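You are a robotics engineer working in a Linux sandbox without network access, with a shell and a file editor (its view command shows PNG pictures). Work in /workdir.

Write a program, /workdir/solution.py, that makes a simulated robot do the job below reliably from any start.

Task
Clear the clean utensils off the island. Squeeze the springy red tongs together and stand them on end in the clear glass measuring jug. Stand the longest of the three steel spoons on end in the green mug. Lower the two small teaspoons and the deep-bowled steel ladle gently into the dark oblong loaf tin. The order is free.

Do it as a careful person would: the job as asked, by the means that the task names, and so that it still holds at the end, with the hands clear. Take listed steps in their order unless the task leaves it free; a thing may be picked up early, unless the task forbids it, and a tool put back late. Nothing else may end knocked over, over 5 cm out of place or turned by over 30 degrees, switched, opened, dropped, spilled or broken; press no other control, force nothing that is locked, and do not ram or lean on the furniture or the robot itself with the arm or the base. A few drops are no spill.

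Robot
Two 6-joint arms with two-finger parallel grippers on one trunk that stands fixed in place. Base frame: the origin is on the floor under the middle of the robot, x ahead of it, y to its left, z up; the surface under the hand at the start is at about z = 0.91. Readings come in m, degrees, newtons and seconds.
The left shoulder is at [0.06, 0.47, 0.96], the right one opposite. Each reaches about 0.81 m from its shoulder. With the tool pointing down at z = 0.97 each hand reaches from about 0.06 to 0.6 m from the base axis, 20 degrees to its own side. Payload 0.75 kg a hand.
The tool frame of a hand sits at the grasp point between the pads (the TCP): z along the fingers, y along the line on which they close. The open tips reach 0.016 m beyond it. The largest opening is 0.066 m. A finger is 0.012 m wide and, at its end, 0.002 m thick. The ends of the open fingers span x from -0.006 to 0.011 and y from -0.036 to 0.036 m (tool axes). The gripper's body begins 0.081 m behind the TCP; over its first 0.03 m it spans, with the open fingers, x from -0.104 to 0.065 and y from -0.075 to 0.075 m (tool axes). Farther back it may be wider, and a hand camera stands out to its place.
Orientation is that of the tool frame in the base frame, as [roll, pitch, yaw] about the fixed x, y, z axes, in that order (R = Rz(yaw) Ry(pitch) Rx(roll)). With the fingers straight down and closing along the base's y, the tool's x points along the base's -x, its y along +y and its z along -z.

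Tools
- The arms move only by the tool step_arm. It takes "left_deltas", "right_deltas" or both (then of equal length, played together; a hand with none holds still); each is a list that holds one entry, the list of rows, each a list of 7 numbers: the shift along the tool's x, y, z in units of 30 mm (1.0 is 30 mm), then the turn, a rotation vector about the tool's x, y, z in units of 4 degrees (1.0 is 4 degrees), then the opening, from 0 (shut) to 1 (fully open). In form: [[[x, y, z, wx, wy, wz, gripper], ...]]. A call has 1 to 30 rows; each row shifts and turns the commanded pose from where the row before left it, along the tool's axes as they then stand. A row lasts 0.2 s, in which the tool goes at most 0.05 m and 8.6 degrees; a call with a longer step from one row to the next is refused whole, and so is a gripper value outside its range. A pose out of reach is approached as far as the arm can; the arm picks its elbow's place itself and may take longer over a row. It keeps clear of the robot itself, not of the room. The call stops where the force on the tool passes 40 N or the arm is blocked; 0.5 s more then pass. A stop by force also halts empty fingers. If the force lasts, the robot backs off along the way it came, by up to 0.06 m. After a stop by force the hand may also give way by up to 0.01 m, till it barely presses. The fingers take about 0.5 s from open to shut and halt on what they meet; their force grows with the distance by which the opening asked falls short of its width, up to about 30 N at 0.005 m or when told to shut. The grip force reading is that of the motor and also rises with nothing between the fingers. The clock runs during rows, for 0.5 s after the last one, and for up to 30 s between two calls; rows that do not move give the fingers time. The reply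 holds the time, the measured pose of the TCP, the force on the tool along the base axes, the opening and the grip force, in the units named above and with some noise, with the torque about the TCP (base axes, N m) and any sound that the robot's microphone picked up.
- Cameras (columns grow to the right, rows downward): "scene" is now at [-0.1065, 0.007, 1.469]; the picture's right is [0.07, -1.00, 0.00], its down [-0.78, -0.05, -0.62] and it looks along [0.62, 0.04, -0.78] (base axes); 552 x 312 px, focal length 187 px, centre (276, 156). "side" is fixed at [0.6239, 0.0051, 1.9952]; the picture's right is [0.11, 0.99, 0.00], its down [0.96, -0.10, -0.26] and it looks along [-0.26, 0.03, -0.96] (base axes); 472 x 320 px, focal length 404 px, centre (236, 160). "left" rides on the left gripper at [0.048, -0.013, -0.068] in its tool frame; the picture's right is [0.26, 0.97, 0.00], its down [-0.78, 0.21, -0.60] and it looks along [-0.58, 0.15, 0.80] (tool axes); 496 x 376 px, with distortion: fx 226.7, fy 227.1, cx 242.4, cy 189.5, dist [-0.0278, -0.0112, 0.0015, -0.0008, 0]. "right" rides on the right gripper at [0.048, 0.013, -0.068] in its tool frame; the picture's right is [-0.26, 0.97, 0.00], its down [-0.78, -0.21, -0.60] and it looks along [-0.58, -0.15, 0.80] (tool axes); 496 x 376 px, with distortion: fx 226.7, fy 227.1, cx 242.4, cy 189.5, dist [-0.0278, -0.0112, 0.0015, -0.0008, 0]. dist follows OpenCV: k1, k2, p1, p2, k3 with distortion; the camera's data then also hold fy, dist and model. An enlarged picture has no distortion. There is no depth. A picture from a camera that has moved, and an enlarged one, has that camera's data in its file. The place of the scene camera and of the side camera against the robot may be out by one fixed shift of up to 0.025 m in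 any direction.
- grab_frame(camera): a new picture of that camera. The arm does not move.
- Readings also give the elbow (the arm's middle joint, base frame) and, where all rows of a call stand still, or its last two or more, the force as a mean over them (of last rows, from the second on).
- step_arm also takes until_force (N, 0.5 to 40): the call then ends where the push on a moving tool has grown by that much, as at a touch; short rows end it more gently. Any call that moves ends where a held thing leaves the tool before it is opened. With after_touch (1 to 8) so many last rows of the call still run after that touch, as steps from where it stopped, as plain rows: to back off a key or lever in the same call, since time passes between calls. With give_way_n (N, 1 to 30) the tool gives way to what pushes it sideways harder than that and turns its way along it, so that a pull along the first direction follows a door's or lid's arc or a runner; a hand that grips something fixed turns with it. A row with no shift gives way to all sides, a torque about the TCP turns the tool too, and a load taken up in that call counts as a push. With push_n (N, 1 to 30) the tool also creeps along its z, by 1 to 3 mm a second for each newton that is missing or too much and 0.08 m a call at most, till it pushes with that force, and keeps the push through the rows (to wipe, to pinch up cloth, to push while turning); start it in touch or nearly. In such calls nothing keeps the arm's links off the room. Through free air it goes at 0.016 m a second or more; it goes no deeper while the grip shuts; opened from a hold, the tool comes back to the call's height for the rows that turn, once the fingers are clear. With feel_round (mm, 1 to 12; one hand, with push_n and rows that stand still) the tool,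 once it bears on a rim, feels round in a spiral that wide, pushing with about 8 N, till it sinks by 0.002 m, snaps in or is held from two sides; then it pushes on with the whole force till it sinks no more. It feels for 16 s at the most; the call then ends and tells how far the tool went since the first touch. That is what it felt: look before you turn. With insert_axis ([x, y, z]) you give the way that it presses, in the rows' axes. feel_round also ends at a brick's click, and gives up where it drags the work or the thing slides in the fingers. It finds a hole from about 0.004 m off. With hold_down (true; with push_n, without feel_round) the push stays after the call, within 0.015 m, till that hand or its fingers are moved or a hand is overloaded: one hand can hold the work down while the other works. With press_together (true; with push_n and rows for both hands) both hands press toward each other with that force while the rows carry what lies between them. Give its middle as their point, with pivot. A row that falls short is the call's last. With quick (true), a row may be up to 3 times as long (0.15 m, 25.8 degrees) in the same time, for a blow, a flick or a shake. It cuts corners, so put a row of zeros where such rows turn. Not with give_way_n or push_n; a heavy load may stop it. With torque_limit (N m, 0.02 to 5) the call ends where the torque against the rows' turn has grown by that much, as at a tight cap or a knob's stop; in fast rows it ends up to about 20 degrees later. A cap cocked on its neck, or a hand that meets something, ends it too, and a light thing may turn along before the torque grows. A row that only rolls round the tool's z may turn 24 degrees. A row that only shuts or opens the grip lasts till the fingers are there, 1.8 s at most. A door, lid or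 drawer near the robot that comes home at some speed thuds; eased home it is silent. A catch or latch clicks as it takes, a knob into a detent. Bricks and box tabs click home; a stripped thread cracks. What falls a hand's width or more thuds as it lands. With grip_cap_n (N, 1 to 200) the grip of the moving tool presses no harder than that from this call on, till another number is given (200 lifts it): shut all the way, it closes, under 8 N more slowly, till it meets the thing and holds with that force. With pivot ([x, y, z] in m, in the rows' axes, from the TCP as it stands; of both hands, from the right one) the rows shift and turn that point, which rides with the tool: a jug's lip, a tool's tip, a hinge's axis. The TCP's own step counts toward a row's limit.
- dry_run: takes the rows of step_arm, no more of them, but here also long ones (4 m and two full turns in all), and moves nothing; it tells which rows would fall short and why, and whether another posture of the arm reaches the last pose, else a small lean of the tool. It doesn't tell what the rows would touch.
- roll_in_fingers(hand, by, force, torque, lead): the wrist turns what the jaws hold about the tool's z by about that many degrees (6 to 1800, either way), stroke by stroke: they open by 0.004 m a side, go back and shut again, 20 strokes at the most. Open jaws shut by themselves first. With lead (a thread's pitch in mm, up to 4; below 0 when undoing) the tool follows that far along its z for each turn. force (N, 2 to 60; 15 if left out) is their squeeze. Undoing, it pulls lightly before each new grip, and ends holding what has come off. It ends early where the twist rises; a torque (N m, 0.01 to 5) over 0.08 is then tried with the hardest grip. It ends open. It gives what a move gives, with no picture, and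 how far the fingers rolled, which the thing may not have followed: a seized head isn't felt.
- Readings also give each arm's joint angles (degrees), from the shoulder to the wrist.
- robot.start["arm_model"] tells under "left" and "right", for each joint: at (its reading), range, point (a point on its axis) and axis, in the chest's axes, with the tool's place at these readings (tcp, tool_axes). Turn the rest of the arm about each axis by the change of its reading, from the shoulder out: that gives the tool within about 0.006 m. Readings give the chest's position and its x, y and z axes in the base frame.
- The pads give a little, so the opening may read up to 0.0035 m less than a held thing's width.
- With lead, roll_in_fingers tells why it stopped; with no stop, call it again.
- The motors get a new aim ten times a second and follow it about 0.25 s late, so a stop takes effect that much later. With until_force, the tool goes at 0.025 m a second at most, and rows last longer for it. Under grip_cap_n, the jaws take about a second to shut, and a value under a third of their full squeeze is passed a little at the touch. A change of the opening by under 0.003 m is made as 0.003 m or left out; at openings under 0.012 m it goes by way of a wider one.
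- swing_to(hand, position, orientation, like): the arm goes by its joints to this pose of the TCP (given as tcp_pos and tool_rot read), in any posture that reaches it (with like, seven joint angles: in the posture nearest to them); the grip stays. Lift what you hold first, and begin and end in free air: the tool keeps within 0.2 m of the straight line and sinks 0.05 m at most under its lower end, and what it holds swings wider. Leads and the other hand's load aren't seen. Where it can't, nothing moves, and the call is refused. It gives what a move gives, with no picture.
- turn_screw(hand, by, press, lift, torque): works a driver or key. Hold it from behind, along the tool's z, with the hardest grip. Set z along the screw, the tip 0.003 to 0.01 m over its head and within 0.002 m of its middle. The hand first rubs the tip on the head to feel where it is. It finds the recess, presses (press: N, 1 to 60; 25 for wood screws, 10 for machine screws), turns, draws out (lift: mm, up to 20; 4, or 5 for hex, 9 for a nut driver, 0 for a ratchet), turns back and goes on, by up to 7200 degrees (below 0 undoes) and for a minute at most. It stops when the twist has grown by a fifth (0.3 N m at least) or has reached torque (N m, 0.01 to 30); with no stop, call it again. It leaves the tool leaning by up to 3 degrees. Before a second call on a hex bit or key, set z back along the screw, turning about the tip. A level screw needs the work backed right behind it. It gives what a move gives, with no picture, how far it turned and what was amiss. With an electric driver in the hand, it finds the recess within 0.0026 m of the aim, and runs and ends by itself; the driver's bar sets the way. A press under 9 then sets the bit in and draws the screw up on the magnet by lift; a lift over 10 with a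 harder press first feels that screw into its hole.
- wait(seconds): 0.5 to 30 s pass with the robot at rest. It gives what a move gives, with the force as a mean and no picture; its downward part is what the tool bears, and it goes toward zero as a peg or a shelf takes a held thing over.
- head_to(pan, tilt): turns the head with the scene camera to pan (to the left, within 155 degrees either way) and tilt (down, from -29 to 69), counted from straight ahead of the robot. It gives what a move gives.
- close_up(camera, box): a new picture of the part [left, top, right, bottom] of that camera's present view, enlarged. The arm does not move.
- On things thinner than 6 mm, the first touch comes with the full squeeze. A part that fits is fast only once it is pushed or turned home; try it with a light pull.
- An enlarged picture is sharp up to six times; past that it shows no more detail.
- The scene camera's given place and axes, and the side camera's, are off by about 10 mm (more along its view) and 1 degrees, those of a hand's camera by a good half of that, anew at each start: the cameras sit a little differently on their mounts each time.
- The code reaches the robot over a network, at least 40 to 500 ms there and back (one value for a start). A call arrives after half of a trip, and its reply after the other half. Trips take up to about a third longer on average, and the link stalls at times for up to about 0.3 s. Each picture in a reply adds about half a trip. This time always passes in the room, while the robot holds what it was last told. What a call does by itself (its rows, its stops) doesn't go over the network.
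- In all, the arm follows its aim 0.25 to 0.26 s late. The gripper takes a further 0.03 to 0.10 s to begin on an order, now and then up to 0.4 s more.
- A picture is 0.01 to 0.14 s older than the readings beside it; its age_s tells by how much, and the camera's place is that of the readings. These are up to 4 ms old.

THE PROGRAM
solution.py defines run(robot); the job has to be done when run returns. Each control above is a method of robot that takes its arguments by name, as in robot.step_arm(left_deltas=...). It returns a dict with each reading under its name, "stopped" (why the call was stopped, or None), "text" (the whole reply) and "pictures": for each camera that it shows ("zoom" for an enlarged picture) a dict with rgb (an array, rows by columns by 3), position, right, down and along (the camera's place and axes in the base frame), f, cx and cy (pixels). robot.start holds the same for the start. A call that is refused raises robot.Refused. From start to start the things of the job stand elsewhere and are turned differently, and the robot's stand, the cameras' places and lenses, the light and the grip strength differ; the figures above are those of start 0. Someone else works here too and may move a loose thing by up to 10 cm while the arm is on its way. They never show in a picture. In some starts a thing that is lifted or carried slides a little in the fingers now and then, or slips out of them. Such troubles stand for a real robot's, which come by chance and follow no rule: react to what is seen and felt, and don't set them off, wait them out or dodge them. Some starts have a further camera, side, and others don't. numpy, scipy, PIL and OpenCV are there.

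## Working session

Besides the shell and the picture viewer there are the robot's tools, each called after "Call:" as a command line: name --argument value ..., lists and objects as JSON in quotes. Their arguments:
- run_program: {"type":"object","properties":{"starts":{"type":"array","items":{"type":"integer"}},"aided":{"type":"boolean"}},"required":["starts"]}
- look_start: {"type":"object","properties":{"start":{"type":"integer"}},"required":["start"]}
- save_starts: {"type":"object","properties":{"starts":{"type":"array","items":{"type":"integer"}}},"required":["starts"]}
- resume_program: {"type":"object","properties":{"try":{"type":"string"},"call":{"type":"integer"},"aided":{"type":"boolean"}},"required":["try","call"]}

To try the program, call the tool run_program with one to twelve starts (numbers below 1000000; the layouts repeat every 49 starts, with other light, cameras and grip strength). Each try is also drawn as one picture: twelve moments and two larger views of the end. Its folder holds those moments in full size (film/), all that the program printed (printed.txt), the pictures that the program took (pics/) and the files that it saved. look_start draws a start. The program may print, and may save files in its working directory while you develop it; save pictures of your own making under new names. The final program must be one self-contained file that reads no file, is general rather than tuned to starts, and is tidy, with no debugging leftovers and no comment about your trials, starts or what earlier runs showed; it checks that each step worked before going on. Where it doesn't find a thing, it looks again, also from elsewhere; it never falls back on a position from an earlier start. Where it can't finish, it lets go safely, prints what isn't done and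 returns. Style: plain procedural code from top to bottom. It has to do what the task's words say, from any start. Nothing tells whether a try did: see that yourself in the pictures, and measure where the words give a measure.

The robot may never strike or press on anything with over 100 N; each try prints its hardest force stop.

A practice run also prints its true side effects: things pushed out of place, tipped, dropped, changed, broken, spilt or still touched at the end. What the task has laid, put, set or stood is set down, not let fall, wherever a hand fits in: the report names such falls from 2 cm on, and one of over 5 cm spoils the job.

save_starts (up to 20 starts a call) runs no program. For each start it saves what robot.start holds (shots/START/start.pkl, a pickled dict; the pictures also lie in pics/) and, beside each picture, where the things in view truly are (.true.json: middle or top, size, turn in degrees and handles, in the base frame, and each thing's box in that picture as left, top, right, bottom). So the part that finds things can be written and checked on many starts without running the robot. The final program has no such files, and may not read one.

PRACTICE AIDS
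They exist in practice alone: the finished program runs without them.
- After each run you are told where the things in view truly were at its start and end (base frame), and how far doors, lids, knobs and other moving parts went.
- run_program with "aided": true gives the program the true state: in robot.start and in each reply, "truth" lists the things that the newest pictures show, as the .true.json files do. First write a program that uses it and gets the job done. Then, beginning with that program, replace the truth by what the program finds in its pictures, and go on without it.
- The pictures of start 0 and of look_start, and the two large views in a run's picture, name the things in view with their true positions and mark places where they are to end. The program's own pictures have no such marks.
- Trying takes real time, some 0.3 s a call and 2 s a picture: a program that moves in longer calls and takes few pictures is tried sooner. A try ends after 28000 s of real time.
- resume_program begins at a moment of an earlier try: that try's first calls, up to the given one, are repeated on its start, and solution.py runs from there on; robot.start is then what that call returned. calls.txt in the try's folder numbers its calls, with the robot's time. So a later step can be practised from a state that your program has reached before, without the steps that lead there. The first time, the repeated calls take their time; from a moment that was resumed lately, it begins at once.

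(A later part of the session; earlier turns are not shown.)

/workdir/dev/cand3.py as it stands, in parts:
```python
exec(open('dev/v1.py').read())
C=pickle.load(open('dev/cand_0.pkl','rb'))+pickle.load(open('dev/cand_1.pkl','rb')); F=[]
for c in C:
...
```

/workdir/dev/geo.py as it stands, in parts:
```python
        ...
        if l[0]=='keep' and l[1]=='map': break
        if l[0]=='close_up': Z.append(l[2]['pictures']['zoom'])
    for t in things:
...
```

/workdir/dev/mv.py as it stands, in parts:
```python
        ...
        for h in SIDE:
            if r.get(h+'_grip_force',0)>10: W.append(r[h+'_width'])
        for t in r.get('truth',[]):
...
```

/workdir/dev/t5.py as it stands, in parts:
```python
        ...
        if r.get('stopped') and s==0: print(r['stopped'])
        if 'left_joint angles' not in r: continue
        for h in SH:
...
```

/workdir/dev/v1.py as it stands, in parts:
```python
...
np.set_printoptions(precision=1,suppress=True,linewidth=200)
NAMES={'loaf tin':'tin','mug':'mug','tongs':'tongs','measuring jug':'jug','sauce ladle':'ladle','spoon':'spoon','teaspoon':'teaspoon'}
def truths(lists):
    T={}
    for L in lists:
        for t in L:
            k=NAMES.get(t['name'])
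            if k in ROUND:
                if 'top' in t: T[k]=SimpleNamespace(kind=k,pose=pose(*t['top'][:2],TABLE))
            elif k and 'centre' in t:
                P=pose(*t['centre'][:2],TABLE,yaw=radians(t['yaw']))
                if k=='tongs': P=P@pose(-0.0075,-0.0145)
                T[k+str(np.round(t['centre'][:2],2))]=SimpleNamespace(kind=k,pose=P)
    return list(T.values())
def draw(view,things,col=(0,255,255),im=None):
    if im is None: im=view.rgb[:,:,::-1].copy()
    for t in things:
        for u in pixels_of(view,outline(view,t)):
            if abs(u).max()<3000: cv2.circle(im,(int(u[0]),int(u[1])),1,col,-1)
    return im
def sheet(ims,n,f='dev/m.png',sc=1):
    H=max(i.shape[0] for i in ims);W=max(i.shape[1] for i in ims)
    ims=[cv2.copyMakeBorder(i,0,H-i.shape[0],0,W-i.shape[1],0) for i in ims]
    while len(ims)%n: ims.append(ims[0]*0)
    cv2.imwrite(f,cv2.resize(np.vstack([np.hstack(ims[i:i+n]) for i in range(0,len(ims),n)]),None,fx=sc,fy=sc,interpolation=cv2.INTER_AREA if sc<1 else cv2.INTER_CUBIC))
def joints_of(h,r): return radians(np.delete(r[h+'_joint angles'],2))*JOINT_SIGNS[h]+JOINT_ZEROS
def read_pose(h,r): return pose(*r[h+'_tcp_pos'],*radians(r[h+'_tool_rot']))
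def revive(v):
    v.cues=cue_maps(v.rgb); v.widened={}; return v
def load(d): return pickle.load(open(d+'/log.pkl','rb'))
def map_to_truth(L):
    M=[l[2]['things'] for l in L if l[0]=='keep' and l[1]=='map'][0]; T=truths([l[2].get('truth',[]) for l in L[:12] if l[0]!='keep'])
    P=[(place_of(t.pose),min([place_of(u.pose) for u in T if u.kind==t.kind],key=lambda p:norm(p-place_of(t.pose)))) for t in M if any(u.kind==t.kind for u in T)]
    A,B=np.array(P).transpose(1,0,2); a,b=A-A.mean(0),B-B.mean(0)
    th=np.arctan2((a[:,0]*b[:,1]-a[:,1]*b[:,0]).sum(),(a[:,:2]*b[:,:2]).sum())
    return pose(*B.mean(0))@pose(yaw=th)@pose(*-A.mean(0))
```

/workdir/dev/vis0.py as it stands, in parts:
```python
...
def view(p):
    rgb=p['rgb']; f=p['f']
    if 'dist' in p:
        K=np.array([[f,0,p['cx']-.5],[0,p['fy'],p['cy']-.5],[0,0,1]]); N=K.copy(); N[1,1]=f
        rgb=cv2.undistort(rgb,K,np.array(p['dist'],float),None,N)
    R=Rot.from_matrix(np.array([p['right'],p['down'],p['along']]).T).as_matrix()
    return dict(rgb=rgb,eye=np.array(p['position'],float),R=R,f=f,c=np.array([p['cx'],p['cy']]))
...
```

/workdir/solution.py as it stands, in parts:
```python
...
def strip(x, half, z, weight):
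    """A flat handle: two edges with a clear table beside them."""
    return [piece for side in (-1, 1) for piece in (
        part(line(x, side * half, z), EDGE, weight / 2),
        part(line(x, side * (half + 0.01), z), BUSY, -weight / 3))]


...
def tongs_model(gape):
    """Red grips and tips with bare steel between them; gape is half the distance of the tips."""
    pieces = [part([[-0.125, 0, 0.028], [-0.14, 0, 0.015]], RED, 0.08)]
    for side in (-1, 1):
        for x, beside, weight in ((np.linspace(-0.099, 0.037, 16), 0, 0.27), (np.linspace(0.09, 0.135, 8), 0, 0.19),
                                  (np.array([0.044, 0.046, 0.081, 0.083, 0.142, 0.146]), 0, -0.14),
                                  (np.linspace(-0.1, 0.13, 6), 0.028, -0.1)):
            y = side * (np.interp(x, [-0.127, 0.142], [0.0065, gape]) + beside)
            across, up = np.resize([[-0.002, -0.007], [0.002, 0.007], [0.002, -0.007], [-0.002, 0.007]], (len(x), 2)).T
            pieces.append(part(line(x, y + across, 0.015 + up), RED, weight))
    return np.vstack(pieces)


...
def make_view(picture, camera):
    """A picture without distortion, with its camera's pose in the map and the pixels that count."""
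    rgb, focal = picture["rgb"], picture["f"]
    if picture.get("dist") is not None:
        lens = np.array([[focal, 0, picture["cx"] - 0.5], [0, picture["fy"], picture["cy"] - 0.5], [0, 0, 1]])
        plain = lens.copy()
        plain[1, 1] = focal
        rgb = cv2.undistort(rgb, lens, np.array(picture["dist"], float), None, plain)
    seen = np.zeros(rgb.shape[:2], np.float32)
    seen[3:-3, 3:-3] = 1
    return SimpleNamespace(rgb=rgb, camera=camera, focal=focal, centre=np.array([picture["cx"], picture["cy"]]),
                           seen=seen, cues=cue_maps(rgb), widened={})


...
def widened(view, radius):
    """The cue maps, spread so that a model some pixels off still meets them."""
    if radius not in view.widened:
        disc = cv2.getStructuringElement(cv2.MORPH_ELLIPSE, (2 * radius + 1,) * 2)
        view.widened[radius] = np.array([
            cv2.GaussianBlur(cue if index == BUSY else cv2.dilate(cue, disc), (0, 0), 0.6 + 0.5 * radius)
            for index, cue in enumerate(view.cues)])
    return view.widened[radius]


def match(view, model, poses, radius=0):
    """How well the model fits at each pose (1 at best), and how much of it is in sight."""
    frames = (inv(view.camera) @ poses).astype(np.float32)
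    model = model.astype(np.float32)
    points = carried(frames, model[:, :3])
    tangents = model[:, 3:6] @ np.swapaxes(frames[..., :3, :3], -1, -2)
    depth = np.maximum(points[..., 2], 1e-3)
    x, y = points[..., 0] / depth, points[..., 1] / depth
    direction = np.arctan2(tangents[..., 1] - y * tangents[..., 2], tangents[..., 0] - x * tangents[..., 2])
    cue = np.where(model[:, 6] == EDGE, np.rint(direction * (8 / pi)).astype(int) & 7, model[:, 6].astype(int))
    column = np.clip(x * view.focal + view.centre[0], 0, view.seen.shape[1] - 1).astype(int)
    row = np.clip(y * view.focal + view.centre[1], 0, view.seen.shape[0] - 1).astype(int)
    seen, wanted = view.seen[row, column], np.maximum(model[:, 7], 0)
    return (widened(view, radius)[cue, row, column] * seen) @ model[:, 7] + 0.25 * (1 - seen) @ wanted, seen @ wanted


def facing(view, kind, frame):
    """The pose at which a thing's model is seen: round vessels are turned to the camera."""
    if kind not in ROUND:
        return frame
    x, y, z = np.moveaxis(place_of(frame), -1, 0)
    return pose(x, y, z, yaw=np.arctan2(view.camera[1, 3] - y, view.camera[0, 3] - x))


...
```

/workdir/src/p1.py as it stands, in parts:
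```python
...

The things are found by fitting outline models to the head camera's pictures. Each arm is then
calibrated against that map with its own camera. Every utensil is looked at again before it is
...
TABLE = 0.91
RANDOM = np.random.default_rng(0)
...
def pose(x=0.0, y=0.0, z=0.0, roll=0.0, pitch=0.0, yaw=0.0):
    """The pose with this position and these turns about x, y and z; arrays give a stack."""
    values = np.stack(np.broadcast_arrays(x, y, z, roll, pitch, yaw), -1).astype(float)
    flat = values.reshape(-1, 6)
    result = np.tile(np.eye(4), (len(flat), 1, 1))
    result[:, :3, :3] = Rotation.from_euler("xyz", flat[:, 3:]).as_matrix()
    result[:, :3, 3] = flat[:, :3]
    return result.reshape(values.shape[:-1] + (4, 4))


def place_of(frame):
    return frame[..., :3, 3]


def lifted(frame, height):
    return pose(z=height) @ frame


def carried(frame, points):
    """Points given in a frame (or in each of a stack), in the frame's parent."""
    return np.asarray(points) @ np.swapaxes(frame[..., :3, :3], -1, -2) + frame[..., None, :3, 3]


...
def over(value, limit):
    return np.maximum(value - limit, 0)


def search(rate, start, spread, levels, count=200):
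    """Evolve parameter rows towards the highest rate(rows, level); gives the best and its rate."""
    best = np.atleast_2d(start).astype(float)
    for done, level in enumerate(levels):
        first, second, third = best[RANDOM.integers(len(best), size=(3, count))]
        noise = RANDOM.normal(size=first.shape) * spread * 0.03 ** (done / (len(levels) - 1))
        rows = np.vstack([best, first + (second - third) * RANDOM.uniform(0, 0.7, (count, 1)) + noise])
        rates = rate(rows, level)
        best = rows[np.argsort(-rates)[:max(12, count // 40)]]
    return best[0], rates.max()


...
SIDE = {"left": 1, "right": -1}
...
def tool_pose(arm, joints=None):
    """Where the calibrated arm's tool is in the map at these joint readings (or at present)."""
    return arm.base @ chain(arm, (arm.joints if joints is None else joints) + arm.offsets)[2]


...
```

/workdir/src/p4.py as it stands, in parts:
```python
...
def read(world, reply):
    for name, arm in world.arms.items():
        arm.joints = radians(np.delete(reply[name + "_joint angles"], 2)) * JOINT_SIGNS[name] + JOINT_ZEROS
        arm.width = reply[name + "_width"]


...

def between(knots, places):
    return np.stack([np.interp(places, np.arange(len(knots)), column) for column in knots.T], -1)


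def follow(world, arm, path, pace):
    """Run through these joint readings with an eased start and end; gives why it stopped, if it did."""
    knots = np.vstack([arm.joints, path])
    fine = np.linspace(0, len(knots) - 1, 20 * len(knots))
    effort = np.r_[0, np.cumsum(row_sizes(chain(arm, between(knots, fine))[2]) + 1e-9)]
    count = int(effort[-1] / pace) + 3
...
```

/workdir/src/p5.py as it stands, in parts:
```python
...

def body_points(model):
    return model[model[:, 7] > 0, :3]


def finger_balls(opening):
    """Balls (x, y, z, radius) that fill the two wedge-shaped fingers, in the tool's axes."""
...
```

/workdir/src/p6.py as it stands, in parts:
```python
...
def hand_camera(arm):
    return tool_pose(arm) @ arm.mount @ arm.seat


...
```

View /workdir/dev/m.png

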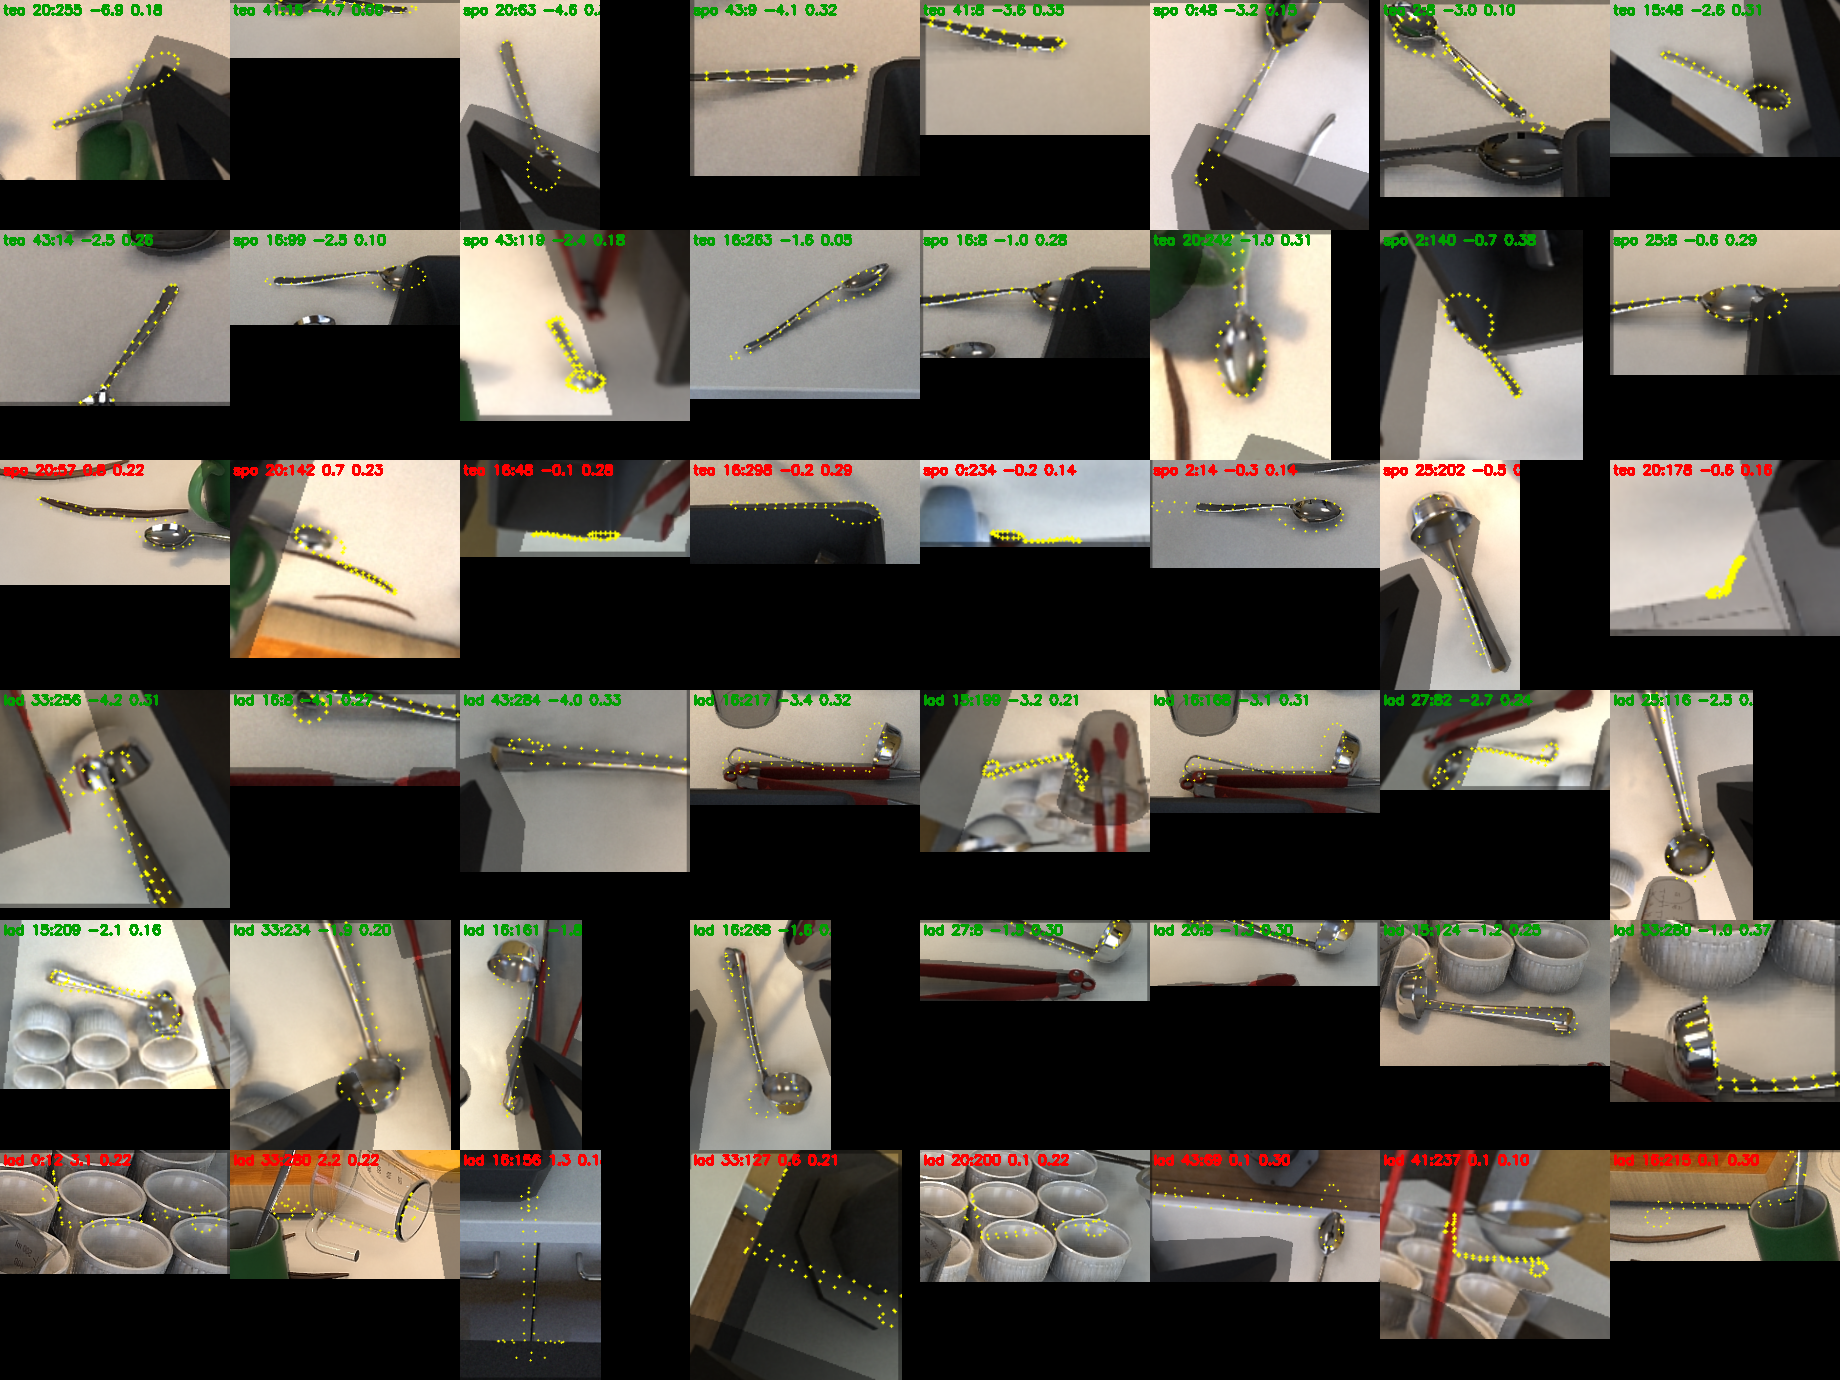

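```bash
cd /workdir; mkdir -p old; cp -r src old/src008; cat > src/p2.py <<'E'
# ---------------------------------------------------------------- models of the things
# A model has a row for each point: position, tangent, cue and weight (below 0: the cue should be
# absent). The origin is on the table under the thing's middle; x points to the bowl or the tips.

EDGE, BUSY, SHARP, RED, GREEN, DARK = -1, 8, 9, 10, 11, 12


def part(points, cue, weight):
    points = np.asarray(points, float)
    tangents = np.gradient(points, axis=0) if len(points) > 1 else np.ones((1, 3))
    return np.c_[points, tangents, np.full(len(points), cue), np.full(len(points), weight / len(points))]


def line(x, y, z):
    return np.stack(np.broadcast_arrays(x, y, z), -1).astype(float)


def arc(long, wide, z, count, half_angle=None, x=0.0):
    half = radians(half_angle or 180 - 180 / count)
    angles = np.linspace(-half, half, count)
    return line(x + long * np.cos(angles), wide * np.sin(angles), z)


def rolled(roll, height, slope):
    """A turn about a line that rises along x."""
    axis = pose(z=height, pitch=-slope)
    return axis @ pose(roll=roll) @ inv(axis)


def strip(middle, half, roll, weight):
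    """A flat handle: two edges with a clear table beside them."""
    return [piece for side in (-1, 1) for piece in (
        part(middle + side * line(0, half * np.cos(roll), half * np.sin(roll)), EDGE, weight / 2),
        part(middle + side * line(0, half + 0.01, 0), SHARP, -weight / 2))]


def spoon_model(size, roll):
    def placed(points):
        return size * carried(rolled(roll, 0.0085, 0.07), points)

    x = np.linspace(-0.088, 0.027, 10)
    half = np.interp(x, [-0.07, -0.026, 0.027], [0.0057, 0.0036, 0.0023])
    z = np.interp(x, [-0.07, -0.026, 0, 0.027], [0.0018, 0.0095, 0.0142, 0.0177])
    return np.vstack(strip(placed(line(x, 0, z)), half * size, roll, 0.42) + [
        part(placed(line(-0.0945, [-0.002, 0.002], 0.003)), EDGE, 0.1),
        part(placed(line([-0.106, -0.114], 0, 0.003)), SHARP, -0.15),
        part(placed(arc(0.031, 0.0195, 0.013, 16, 150, 0.0635)), EDGE, 0.48),
        part(placed(arc(0.043, 0.033, 0.011, 10, 140, 0.0635)), SHARP, -0.2)])


def ladle_model(roll):
    """The ladle lies on its hook and on the edge of its bowl, and can roll about the two."""
    turn = lifted(rolled(roll, 0.025, 0.1), -0.005 * abs(np.sin(roll)))
    x = np.linspace(-0.08, 0.05, 12)
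    half = np.interp(x, [-0.08, -0.03, 0.02], [0.0081, 0.0055, 0.0046])
    z = np.interp(x, [-0.08, -0.02, 0.02, 0.05], [0.031, 0.0147, 0.0048, 0.0012])
    return np.vstack(strip(carried(turn, line(x, 0, z)), half, roll, 0.42) + [
        part(carried(turn @ pose(-0.087, 0, 0.0165, roll=pi / 2), arc(0.0125, 0.0125, 0, 10)), BUSY, 0.14),
        part(line(-0.116, [-0.01, 0.01], 0.018), SHARP, -0.1),
        part(carried(turn @ pose(0.07, 0, 0.032, pitch=radians(-71)), arc(0.028, 0.028, 0, 14, 150)), EDGE, 0.36),
        part(carried(turn, line(0.085, [0, 0.012, -0.012, 0], [0.03, 0.035, 0.035, 0.045])), BUSY, 0.08),
        part(arc(0.05, 0.05, 0.025, 7, 90, 0.075), SHARP, -0.2)])


def tongs_model(gape):
    """Red grips and tips with bare steel between them; gape is half the distance of the tips."""
    pieces = [part([[-0.125, 0, 0.028], [-0.14, 0, 0.015]], RED, 0.08)]
    for side in (-1, 1):
        for x, beside, weight in ((np.linspace(-0.099, 0.037, 16), 0, 0.27), (np.linspace(0.09, 0.135, 8), 0, 0.19),
                                  (np.array([0.044, 0.046, 0.081, 0.083, 0.142, 0.146]), 0, -0.14),
                                  (np.linspace(-0.1, 0.13, 6), 0.028, -0.1)):
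            y = side * (np.interp(x, [-0.127, 0.142], [0.0065, gape]) + beside)
            across, up = np.resize([[-2, -7], [2, 7], [2, -7], [-2, 7]], (len(x), 2)).T / 1000
            pieces.append(part(line(x, y + across, 0.015 + up), RED, weight))
    return np.vstack(pieces)


def oblong(long, wide, z, count):
    along = np.linspace(-0.85, 0.85, count)
    return [edge for side in (-1, 1) for edge in (line(long * along, side * wide, z),
                                                  line(side * long, wide * along, z))]


def tin_model():
    return np.vstack([part(edge, cue, weight)
                      for grow, cue, weight in ((0, EDGE, 0.15), (-0.006, DARK, 0.1), (0.007, DARK, -0.08))
                      for edge in oblong(0.125 + grow, 0.065 + grow, 0.07, 6)])


def flanks(foot, top, low, high, weight):
    """The outline of something round, whose model is always turned to face the camera."""
    return [part(line(0, side * np.linspace(foot, top, 6), np.linspace(low, high, 6)), EDGE, weight / 2)
            for side in (-1, 1)]


def mug_model():
    return np.vstack(flanks(0.0378, 0.039, 0.012, 0.085, 0.16) + [
        part(arc(0.038, 0.038, 0.0955, 16), EDGE, 0.3),
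        part(arc(0.036, 0.036, 0.001, 7, 70), EDGE, 0.12),
        part(np.vstack([arc(0.039, 0.039, z, 5, 55) for z in (0.012, 0.05, 0.086)]), GREEN, 0.42),
        part(np.vstack([arc(0.02, 0.02, 0.095, 5), arc(0.05, 0.05, 0, 5, 70)]), GREEN, -0.3)])


def jug_model():
    return np.vstack(flanks(0.0405, 0.0525, 0.012, 0.105, 0.26) + [
        part(arc(0.054, 0.054, 0.119, 24), EDGE, 0.38),
        part(arc(0.0385, 0.0385, 0.002, 20), EDGE, 0.36),
        part(np.vstack([arc(0.02, 0.02, 0.007, 6), arc(0.053, 0.053, 0, 6, 70)]), BUSY, -0.3)])


# For each kind, a model for each roll at which it can lie.
MODELS = {"tin": {0: tin_model()}, "mug": {0: mug_model()}, "jug": {0: jug_model()}, "tongs": {0: tongs_model(0.0345)},
          "ladle": {roll: ladle_model(roll) for roll in (0, -0.7, 0.7, -1.45, 1.45)},
          "spoon": {roll: spoon_model(1, roll) for roll in (0, pi)},
          "teaspoon": {roll: spoon_model(0.74, roll) for roll in (0, pi)}}
HANDLES = {"mug": carried(pose(z=0.047, roll=pi / 2), arc(0.032, 0.029, 0, 12, 80, 0.04)),
           "jug": between(np.array([[0.052, 0, 0.1], [0.084, 0, 0.1], [0.087, 0, 0.04]]), np.linspace(0, 2, 13))}
ROUND = ("mug", "jug")
VESSELS = ("tin",) + ROUND
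STEEL = ("ladle", "spoon", "teaspoon")


def new_thing(kind, frame, roll=0):
    return SimpleNamespace(kind=kind, pose=frame, roll=roll, placed=False, score=0.0)


def model_of(thing):
    return MODELS[thing.kind][thing.roll]


def body_points(model):
    return model[model[:, 7] > 0, :3]


def handle_line(roll=0, leg=0):
    """Where the handle of a rolled thing, or one leg of the tongs, runs in the thing's own frame."""
    return pose(y=0.016 * np.sin(roll) + 0.0197 * leg, yaw=0.34 * np.sin(roll) + 0.104 * leg)


# ---------------------------------------------------------------- pictures

def given_camera(picture):
    frame = np.eye(4)
    axes = np.array([picture["right"], picture["down"], picture["along"]], float).T
    frame[:3, :3] = Rotation.from_matrix(axes).as_matrix()
    frame[:3, 3] = picture["position"]
    return frame


def cue_maps(rgb):
    """Maps from 0 to 1: edges in eight directions, any edge, sharp edges, red, green and dark."""
    smooth = cv2.GaussianBlur(rgb.astype(np.float32), (0, 0), 0.9)
    grey = smooth.mean(2)
    light = 8 * (cv2.dilate(grey, np.ones((7, 7))) + 12)
    across, down = cv2.Sobel(grey, cv2.CV_32F, 1, 0) / light, cv2.Sobel(grey, cv2.CV_32F, 0, 1) / light
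    slope, direction = np.hypot(across, down), np.arctan2(down, across) + pi / 2
    busy = 1.2 * over(slope, 0.008) / (over(slope, 0.008) + 0.025)
    ridge = busy * (slope / (cv2.dilate(slope, np.ones((3, 3))) + 1e-6)) ** 1.5
    edges = [ridge * np.square(np.square(np.cos(direction - k * pi / 8))) for k in range(8)]
    red, green, blue = np.moveaxis(smooth, 2, 0)
    others = [(busy - 0.5) / 0.45,
              ((red - np.maximum(green, blue)) / (red + 10) - 0.25) / 0.2 * ((green - blue) / (red + 10) < 0.15),
              ((green - np.maximum(red, blue)) / (green + 10) - 0.1) / 0.15,
              (0.55 - grey / np.percentile(grey, 85)) / 0.15]
    return np.array(edges + [busy] + [np.clip(cue, 0, 1) for cue in others], np.float32)


def make_view(picture, camera):
    """A picture without distortion, with its camera's pose in the map and the pixels that count."""
    rgb, focal = picture["rgb"], picture["f"]
    if picture.get("dist") is not None:
        lens = np.array([[focal, 0, picture["cx"] - 0.5], [0, picture["fy"], picture["cy"] - 0.5], [0, 0, 1]])
        plain = lens.copy()
        plain[1, 1] = focal
        rgb = cv2.undistort(rgb, lens, np.array(picture["dist"], float), None, plain)
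    seen = np.zeros(rgb.shape[:2], np.float32)
    seen[3:-3, 3:-3] = 1
    return SimpleNamespace(rgb=rgb, camera=camera, focal=focal, centre=np.array([picture["cx"], picture["cy"]]),
                           seen=seen, cues=cue_maps(rgb), widened={})


def only_new(view, earlier):
    """The view without the cues of what an earlier picture from the same place already showed."""
    now, then = (cv2.GaussianBlur(each.rgb.astype(np.float32), (0, 0), 1.0) + 10 for each in (view, earlier))
    size = now.shape[1::-1]
    drift = cv2.phaseCorrelate(then.mean(2), now.mean(2), cv2.createHanningWindow(size, cv2.CV_32F))[0]
    then = cv2.warpAffine(then, np.c_[np.eye(2), drift], size, borderMode=cv2.BORDER_REPLICATE)
    then *= np.median(now / then, (0, 1))
    excess = np.maximum(now - cv2.dilate(then, None), cv2.erode(then, None) - now).max(2)
    change = np.clip(10 * excess / (np.maximum(now, then).max(2) + 20) - 0.5, 0, 1)
    return altered(view, cues=view.cues * cv2.dilate(change, None), widened={})


def pixels_of(view, points):
    local = carried(inv(view.camera), points)
    return np.clip(view.centre + view.focal * local[..., :2] / np.maximum(local[..., 2:], 1e-3), -5000, 5000)


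def widened(view, radius):
    """The cue maps, spread so that a model some pixels off still meets them."""
    if radius not in view.widened:
        disc = cv2.getStructuringElement(cv2.MORPH_ELLIPSE, (2 * radius + 1,) * 2)
        view.widened[radius] = np.array([
            cv2.GaussianBlur(cue if index in (BUSY, SHARP) else cv2.dilate(cue, disc), (0, 0), 0.6 + 0.5 * radius)
            for index, cue in enumerate(view.cues)])
    return view.widened[radius]


def match(view, model, poses, radius=0, unseen=0.25):
    """How well the model fits at each pose (1 at best), and how much of it is in sight."""
    frames = (inv(view.camera) @ poses).astype(np.float32)
    model = model.astype(np.float32)
    points = carried(frames, model[:, :3])
    tangents = model[:, 3:6] @ np.swapaxes(frames[..., :3, :3], -1, -2)
    depth = np.maximum(points[..., 2], 1e-3)
    x, y = points[..., 0] / depth, points[..., 1] / depth
    direction = np.arctan2(tangents[..., 1] - y * tangents[..., 2], tangents[..., 0] - x * tangents[..., 2])
    cue = np.where(model[:, 6] == EDGE, np.rint(direction * (8 / pi)).astype(int) & 7, model[:, 6].astype(int))
    column = np.clip(x * view.focal + view.centre[0], 0, view.seen.shape[1] - 1).astype(int)
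    row = np.clip(y * view.focal + view.centre[1], 0, view.seen.shape[0] - 1).astype(int)
    seen, wanted = view.seen[row, column], np.maximum(model[:, 7], 0)
    score = (widened(view, radius)[cue, row, column] * seen) @ model[:, 7] + unseen * (1 - seen) @ wanted
    return score, seen @ wanted


def facing(view, kind, frame):
    """The pose at which a thing's model is seen: round vessels are turned to the camera."""
    if kind not in ROUND:
        return frame
    x, y, z = np.moveaxis(place_of(frame), -1, 0)
    return pose(x, y, z, yaw=np.arctan2(view.camera[1, 3] - y, view.camera[0, 3] - x))


def outline(view, thing):
    points = body_points(model_of(thing))
    if thing.kind == "tin":
        points = np.vstack([points] + oblong(0.125, 0.065, 0.07, 2) + oblong(0.112, 0.05, 0, 2))
    return carried(facing(view, thing.kind, thing.pose), points)


def patch(view, points):
    """The convex patch of the picture that these points cover."""
    return cv2.fillConvexPoly(np.zeros_like(view.seen), cv2.convexHull(pixels_of(view, points).astype(np.int32)), 1)


def without(view, *clouds):
    """The view with the patches of these point clouds left out of all fits."""
    covered = np.max([np.zeros_like(view.seen)] + [patch(view, points) for points in clouds], 0)
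    return altered(view, seen=view.seen * (1 - cv2.dilate(covered, np.ones((5, 5)))))


def without_things(view, things):
    clouds = [outline(view, thing) for thing in things if thing.kind in VESSELS]
    for thing in things:
        if thing.kind not in VESSELS:
            x = np.tile(body_points(model_of(thing))[:, 0], 2)
            points = np.vstack([outline(view, thing) + [0, 0, z] for z in (-0.005, 0.005)])
            clouds += [points[(x >= start) & (x <= start + 0.055)] for start in np.sort(x)[::8]]
    return without(view, *clouds)


def likeness(view, thing, least):
    """The match of what is in sight (at least this share counts); steel needs a handle's end and a bowl."""
    score, in_sight = match(view, model_of(thing), facing(view, thing.kind, thing.pose), 1, 0)
    score /= max(in_sight, least)
    if thing.kind not in STEEL:
        return score
    points = body_points(model_of(thing))
    end = match(view, part(points[points[:, 0] < 0.8 * points[:, 0].min()], BUSY, 1), thing.pose, 0, 0.45)[0]
    bowl = patch(view, carried(thing.pose, points[points[:, 0] > 0.55 * points[:, 0].max()]))
    grey, filled = view.rgb.min(2), 0.45
    if (bowl * view.seen).sum() > 0.6 * bowl.sum() + 10:
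        shades = grey[bowl * view.seen > 0] / (np.percentile(grey[cv2.dilate(bowl, np.ones((25, 25))) > bowl], 80) + 1)
        filled = np.mean((shades < 0.75) | (shades > 1.1))
    return score * min(0.3 + end / 0.7, 1) * min(0.3 + filled / 0.8, 1)


def fit_lying(view, guess, spread, rise=0.0, least=0.75):
    """The thing near this guess that fits the view best; with rise its height is free too."""
    reach = view.focal * spread / norm(place_of(guess.pose) - place_of(view.camera))
    levels = [min(radius, int(reach * 0.7) + 1) for radius in (6, 6, 3, 3, 1, 1, 1, 1, 0, 0)]
    fits = []
    for roll, model in MODELS[guess.kind].items():
        start = guess.pose @ handle_line(guess.roll) @ inv(handle_line(roll))
        ray = place_of(inv(start) @ view.camera)

        def poses(rows):
            x, y, yaw, z = np.moveaxis(rows, -1, 0)
            return start @ pose(x + z * ray[0] / ray[2], y + z * ray[1] / ray[2], z, yaw=yaw)

        def rate(rows, radius):
            return match(view, model, facing(view, guess.kind, poses(rows)), radius)[0]

        wider = spread + 0.004 * (roll != guess.roll)
        best = search(rate, np.zeros(4), [wider, wider, wider * 9, rise], levels, 300)[0]
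        fits.append(new_thing(guess.kind, poses(best), roll))
        fits[-1].score = likeness(view, fits[-1], least) - 0.03 * (roll != guess.roll)
    return max(fits, key=lambda fit: fit.score)


def candidates(view, kind, count):
    """The likeliest things of a kind anywhere within reach in this view."""
    step = 0.005 if kind != "tin" else 0.01
    x, y = np.mgrid[0.15:0.8:step, -0.65:0.65:step].reshape(2, -1)
    point, cue = {"tin": ([0, 0, 0.07], DARK), "mug": ([0, 0, 0.03], GREEN), "tongs": ([0, 0, 0.015], RED),
                  "jug": ([0, 0.054, 0.118], BUSY)}.get(kind, ([0, 0, 0.01], BUSY))
    likely = match(view, part([point], cue, 1), pose(x, y, TABLE), 6 if kind == "tongs" else 1, 0)[0]
    spots = np.c_[x, y][likely > (0.03 if kind == "jug" else 0.3)]
    if not len(spots):
        return []
    yaws = np.arange(0, {"tin": pi, "mug": 0.01, "jug": 0.01}.get(kind, 2 * pi), radians(6))
    upright = facing(view, kind, pose(*spots.T, TABLE))
    scores = np.array([match(view, MODELS[kind][0], upright @ pose(yaw=yaw), 2)[0] for yaw in yaws])
    found = []
    for _ in range(count):
        turn, spot = np.unravel_index(scores.argmax(), scores.shape)
        found.append(fit_lying(view, new_thing(kind, upright[spot] @ pose(yaw=yaws[turn])), 0.004))
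        scores[np.ix_(np.cos(yaws - yaws[turn]) > 0.8, norm(spots - spots[spot], axis=1) < 0.03)] = -9
    return found


def turn_to_handle(view, vessel):
    """Turn a round vessel's pose so that its x axis points to the handle."""
    frames = pose(*place_of(vessel.pose), yaw=np.arange(0, 2 * pi, 0.05))
    if vessel.kind == "mug":
        scores = match(without_things(view, [vessel]), part(HANDLES["mug"], GREEN, 1), frames)[0]
    else:
        upright = np.vstack(flanks(0.006, 0.006, 0.045, 0.09, 1))
        scores = match(view, upright, facing(view, "jug", frames @ pose(0.087)), 1)[0]
        scores += match(view, part(HANDLES["jug"][:7], EDGE, 0.6), frames, 6)[0]
    vessel.pose = frames[scores.argmax()]


E
python - <<'E'
s=open('src/p1.py').read()
s=s.replace('''def search(rate''','''def between(knots, places):
    return np.stack([np.interp(places, np.arange(len(knots)), column) for column in knots.T], -1)


def altered(record, **changes):
    return SimpleNamespace(**{**vars(record), **changes})


def search(rate''')
open('src/p1.py','w').write(s)
s=open('src/p4.py').read()
s=s.replace('''def between(knots, places):
    return np.stack([np.interp(places, np.arange(len(knots)), column) for column in knots.T], -1)


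''','')
open('src/p4.py','w').write(s)
s=open('src/p5.py').read()
s=s.replace('''def body_points(model):
    return model[model[:, 7] > 0, :3]


''','')
open('src/p5.py','w').write(s)
s=open('dev/v1.py').read()
s=s.replace("T[k]=SimpleNamespace(kind=k,pose=pose(*t['top'][:2],TABLE))","T[k]=new_thing(k,pose(*t['top'][:2],TABLE,yaw=radians(t['yaw'])))").replace("SimpleNamespace(kind=k,pose=P)","new_thing(k,P)")
s=s.replace("def load(d): return pickle.load(open(d+'/log.pkl','rb'))","""def load(d):
    L=pickle.load(open(d+'/log.pkl','rb'))
    for l in L:
        if l[0]=='keep':
            for t in l[2].get('things',[])+[l[2].get('vessel',SimpleNamespace())]: t.roll=getattr(t,'roll',0)
    return L""")
open('dev/v1.py','w').write(s)
E
cat > dev/cand.py <<'E'
# labelled candidates for the steel things from real pictures
exec(open('dev/v1.py').read())
out=[]
for d in sorted(glob.glob(sys.argv[2]))[int(sys.argv[1])::2]:
    L=load(d); X=inv(map_to_truth(L)); K=[l[2] for l in L if l[0]=='keep' and l[1]=='map'][0]; A={l[2]['arm'].name:l[2]['arm'] for l in L if l[0]=='keep' and l[1]=='arm'}
    C=[l for l in L if l[0]!='keep']; done=[]
    for n,(nm,kw,r) in enumerate(C):
        if 'left_joint angles' in r: last=r
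        if nm!='close_up' or 'truth' not in r: continue
        cam=kw['camera']; p=r['pictures']['zoom']
        if max(last[h+'_grip_force'] for h in SIDE)>8: continue
        if cam=='scene':
            if min(last[h+'_tcp_pos'][2] for h in SIDE)<1.2: continue
            if any(k=='box' and o==kw['box'] and n-m<25 for k,c,o,m in done): continue
            done.append(('box',0,kw['box'],n)); v=make_view(p,K['head'])
        else:
            arm=A[cam]; arm.joints=joints_of(cam,last); arm.width=last[cam+'_width']
            if not 1.02<tool_pose(arm)[2,3]<1.2 or n<45: continue
            v=make_view(p,hand_camera(arm))
            v=without(v,*[carried(tool_pose(arm),[[0.0025+e*(0.012+0.25*b),s*(arm.width/2+o),0.021-b] for b in(0,0.08) for e in(-1,1) for o in(-0.004,0.008+0.3*b)]) for s in(-1,1)])
        T=[t for t in truths([[t for t in r['truth'] if 'centre' not in t or t['centre'][2]<0.945]])]
        for t in T: t.pose=X@t.pose
        base=[t for t in K['things'] if t.kind in VESSELS]+[t for t in T if t.kind=='tongs']
        for kind in STEEL:
            w=without_things(v,base+[t for t in T if t.kind in STEEL[:STEEL.index(kind)]])
            mine=[t for t in T if t.kind==kind and match(w,model_of(t),t.pose)[1]>0.9]
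            mine=[t for t in mine if not any(k==kind and c==(cam,p['f']>700) and norm(place_of(t.pose-o))<0.012 for k,c,o,m in done)]
            G=[fit_lying(w,t,0.006) for t in mine]+(candidates(w,kind,3) if RANDOM.random()<0.5 else [])
            for g in G:
                f=g.pose
                if any(k==kind and c==(cam,p['f']>700) and norm(place_of(f-o))<0.008 and f[:3,0]@o[:3,0]>0.9 for k,c,o,m in done): continue
                near=min(T+base,key=lambda t:norm(place_of(t.pose-f))); dist=norm(place_of(near.pose-f))
                lab=near.kind==kind and dist<0.025 and near.pose[:3,0]@f[:3,0]>0.93
                if lab and match(w,model_of(g),f)[1]<0.9: continue
                if not lab and (near.kind==kind and dist<0.05 or g.score<0.15): continue
                done.append((kind,(cam,p['f']>700),f,n))
                U=pixels_of(w,outline(w,g)); a=np.clip(U.min(0).astype(int)-45,0,None); b=U.max(0).astype(int)+45
                out.append(dict(s=d[5:]+':%d'%(n+1),kind=kind,pose=f,roll=g.roll,score=g.score,lab=lab,cam=cam,near=near.kind if dist<0.07 else '-',rgb=w.rgb[a[1]:b[1],a[0]:b[0]].copy(),camera=w.camera,focal=w.focal,centre=w.centre-a,seen=w.seen[a[1]:b[1],a[0]:b[0]].astype(np.uint8)))
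pickle.dump(out,open('dev/cand_%s.pkl'%sys.argv[1],'wb')); print(len(out))
E
cat > dev/cand2.py <<'E'
exec(open('dev/v1.py').read())
C=pickle.load(open('dev/cand_0.pkl','rb'))+pickle.load(open('dev/cand_1.pkl','rb')); ims=[]
for kind in STEEL:
  for close in (1,0):
    c=sorted([c for c in C if c['kind']==kind and (c['focal']>700 or c['cam']!='scene')==close],key=lambda c:c['score']); P=[a for a in c if a['lab']]; N=[a for a in c if not a['lab']][::-1]
    print(kind,close,len(P),len(N),'true',' '.join('%.2f%s'%(a['score'],'r'*(a['roll']!=0)) for a in P[:9]),'med %.2f'%P[len(P)//2]['score'],'rolled',sum(a['roll']!=0 for a in P),'| false',' '.join('%.2f'%a['score'] for a in N[:9]))
    for a in (P[:7]+N[:7])*close:
        v=SimpleNamespace(**a); im=draw(v,[v],im=(v.rgb[:,:,::-1]*(0.6+0.4*v.seen[...,None])).astype(np.uint8)); k=min(250/im.shape[1],200/im.shape[0]); im=cv2.resize(im,None,fx=k,fy=k)
        cv2.putText(im,'%s %s %.2f r%.1f'%(v.kind[:3],v.s[9:],v.score,v.roll),(3,14),0,0.45,(0,160,0) if v.lab else (0,0,255),2); ims.append(im)
sheet(ims,7)
E
export OMP_NUM_THREADS=1 OPENBLAS_NUM_THREADS=1; (timeout 570 python dev/cand.py 0 'runs/008*' & timeout 570 python dev/cand.py 1 'runs/008*'; wait); python dev/cand2.py
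```

```text
490
482
ladle 1 19 175 true 0.47r 0.48r 0.51r 0.52r 0.55r 0.55r 0.57r 0.60r 0.60r med 0.61 rolled 9 | false 0.57 0.57 0.55 0.55 0.53 0.52 0.52 0.51 0.50
ladle 0 18 102 true 0.41 0.51 0.52r 0.52r 0.53 0.53 0.54 0.56 0.56r med 0.56 rolled 5 | false 0.58 0.56 0.55 0.53 0.52 0.52 0.49 0.49 0.47
spoon 1 5 204 true 0.70 0.74 0.75 0.76 0.79 med 0.75 rolled 0 | false 0.54 0.52 0.52 0.51 0.48 0.47 0.47 0.47 0.47
spoon 0 5 90 true 0.64 0.69 0.70 0.73 0.81 med 0.70 rolled 0 | false 0.54 0.52 0.52 0.51 0.50 0.49 0.49 0.49 0.48
teaspoon 1 26 208 true 0.42r 0.52 0.55 0.56 0.57 0.62 0.64 0.64 0.64 med 0.67 rolled 1 | false 0.49 0.48 0.48 0.48 0.47 0.47 0.47 0.46 0.46
teaspoon 0 25 95 true 0.50 0.55 0.55 0.58 0.60 0.61 0.62 0.63 0.63 med 0.64 rolled 0 | false 0.54 0.51 0.51 0.49 0.49 0.47 0.47 0.46 0.45
```

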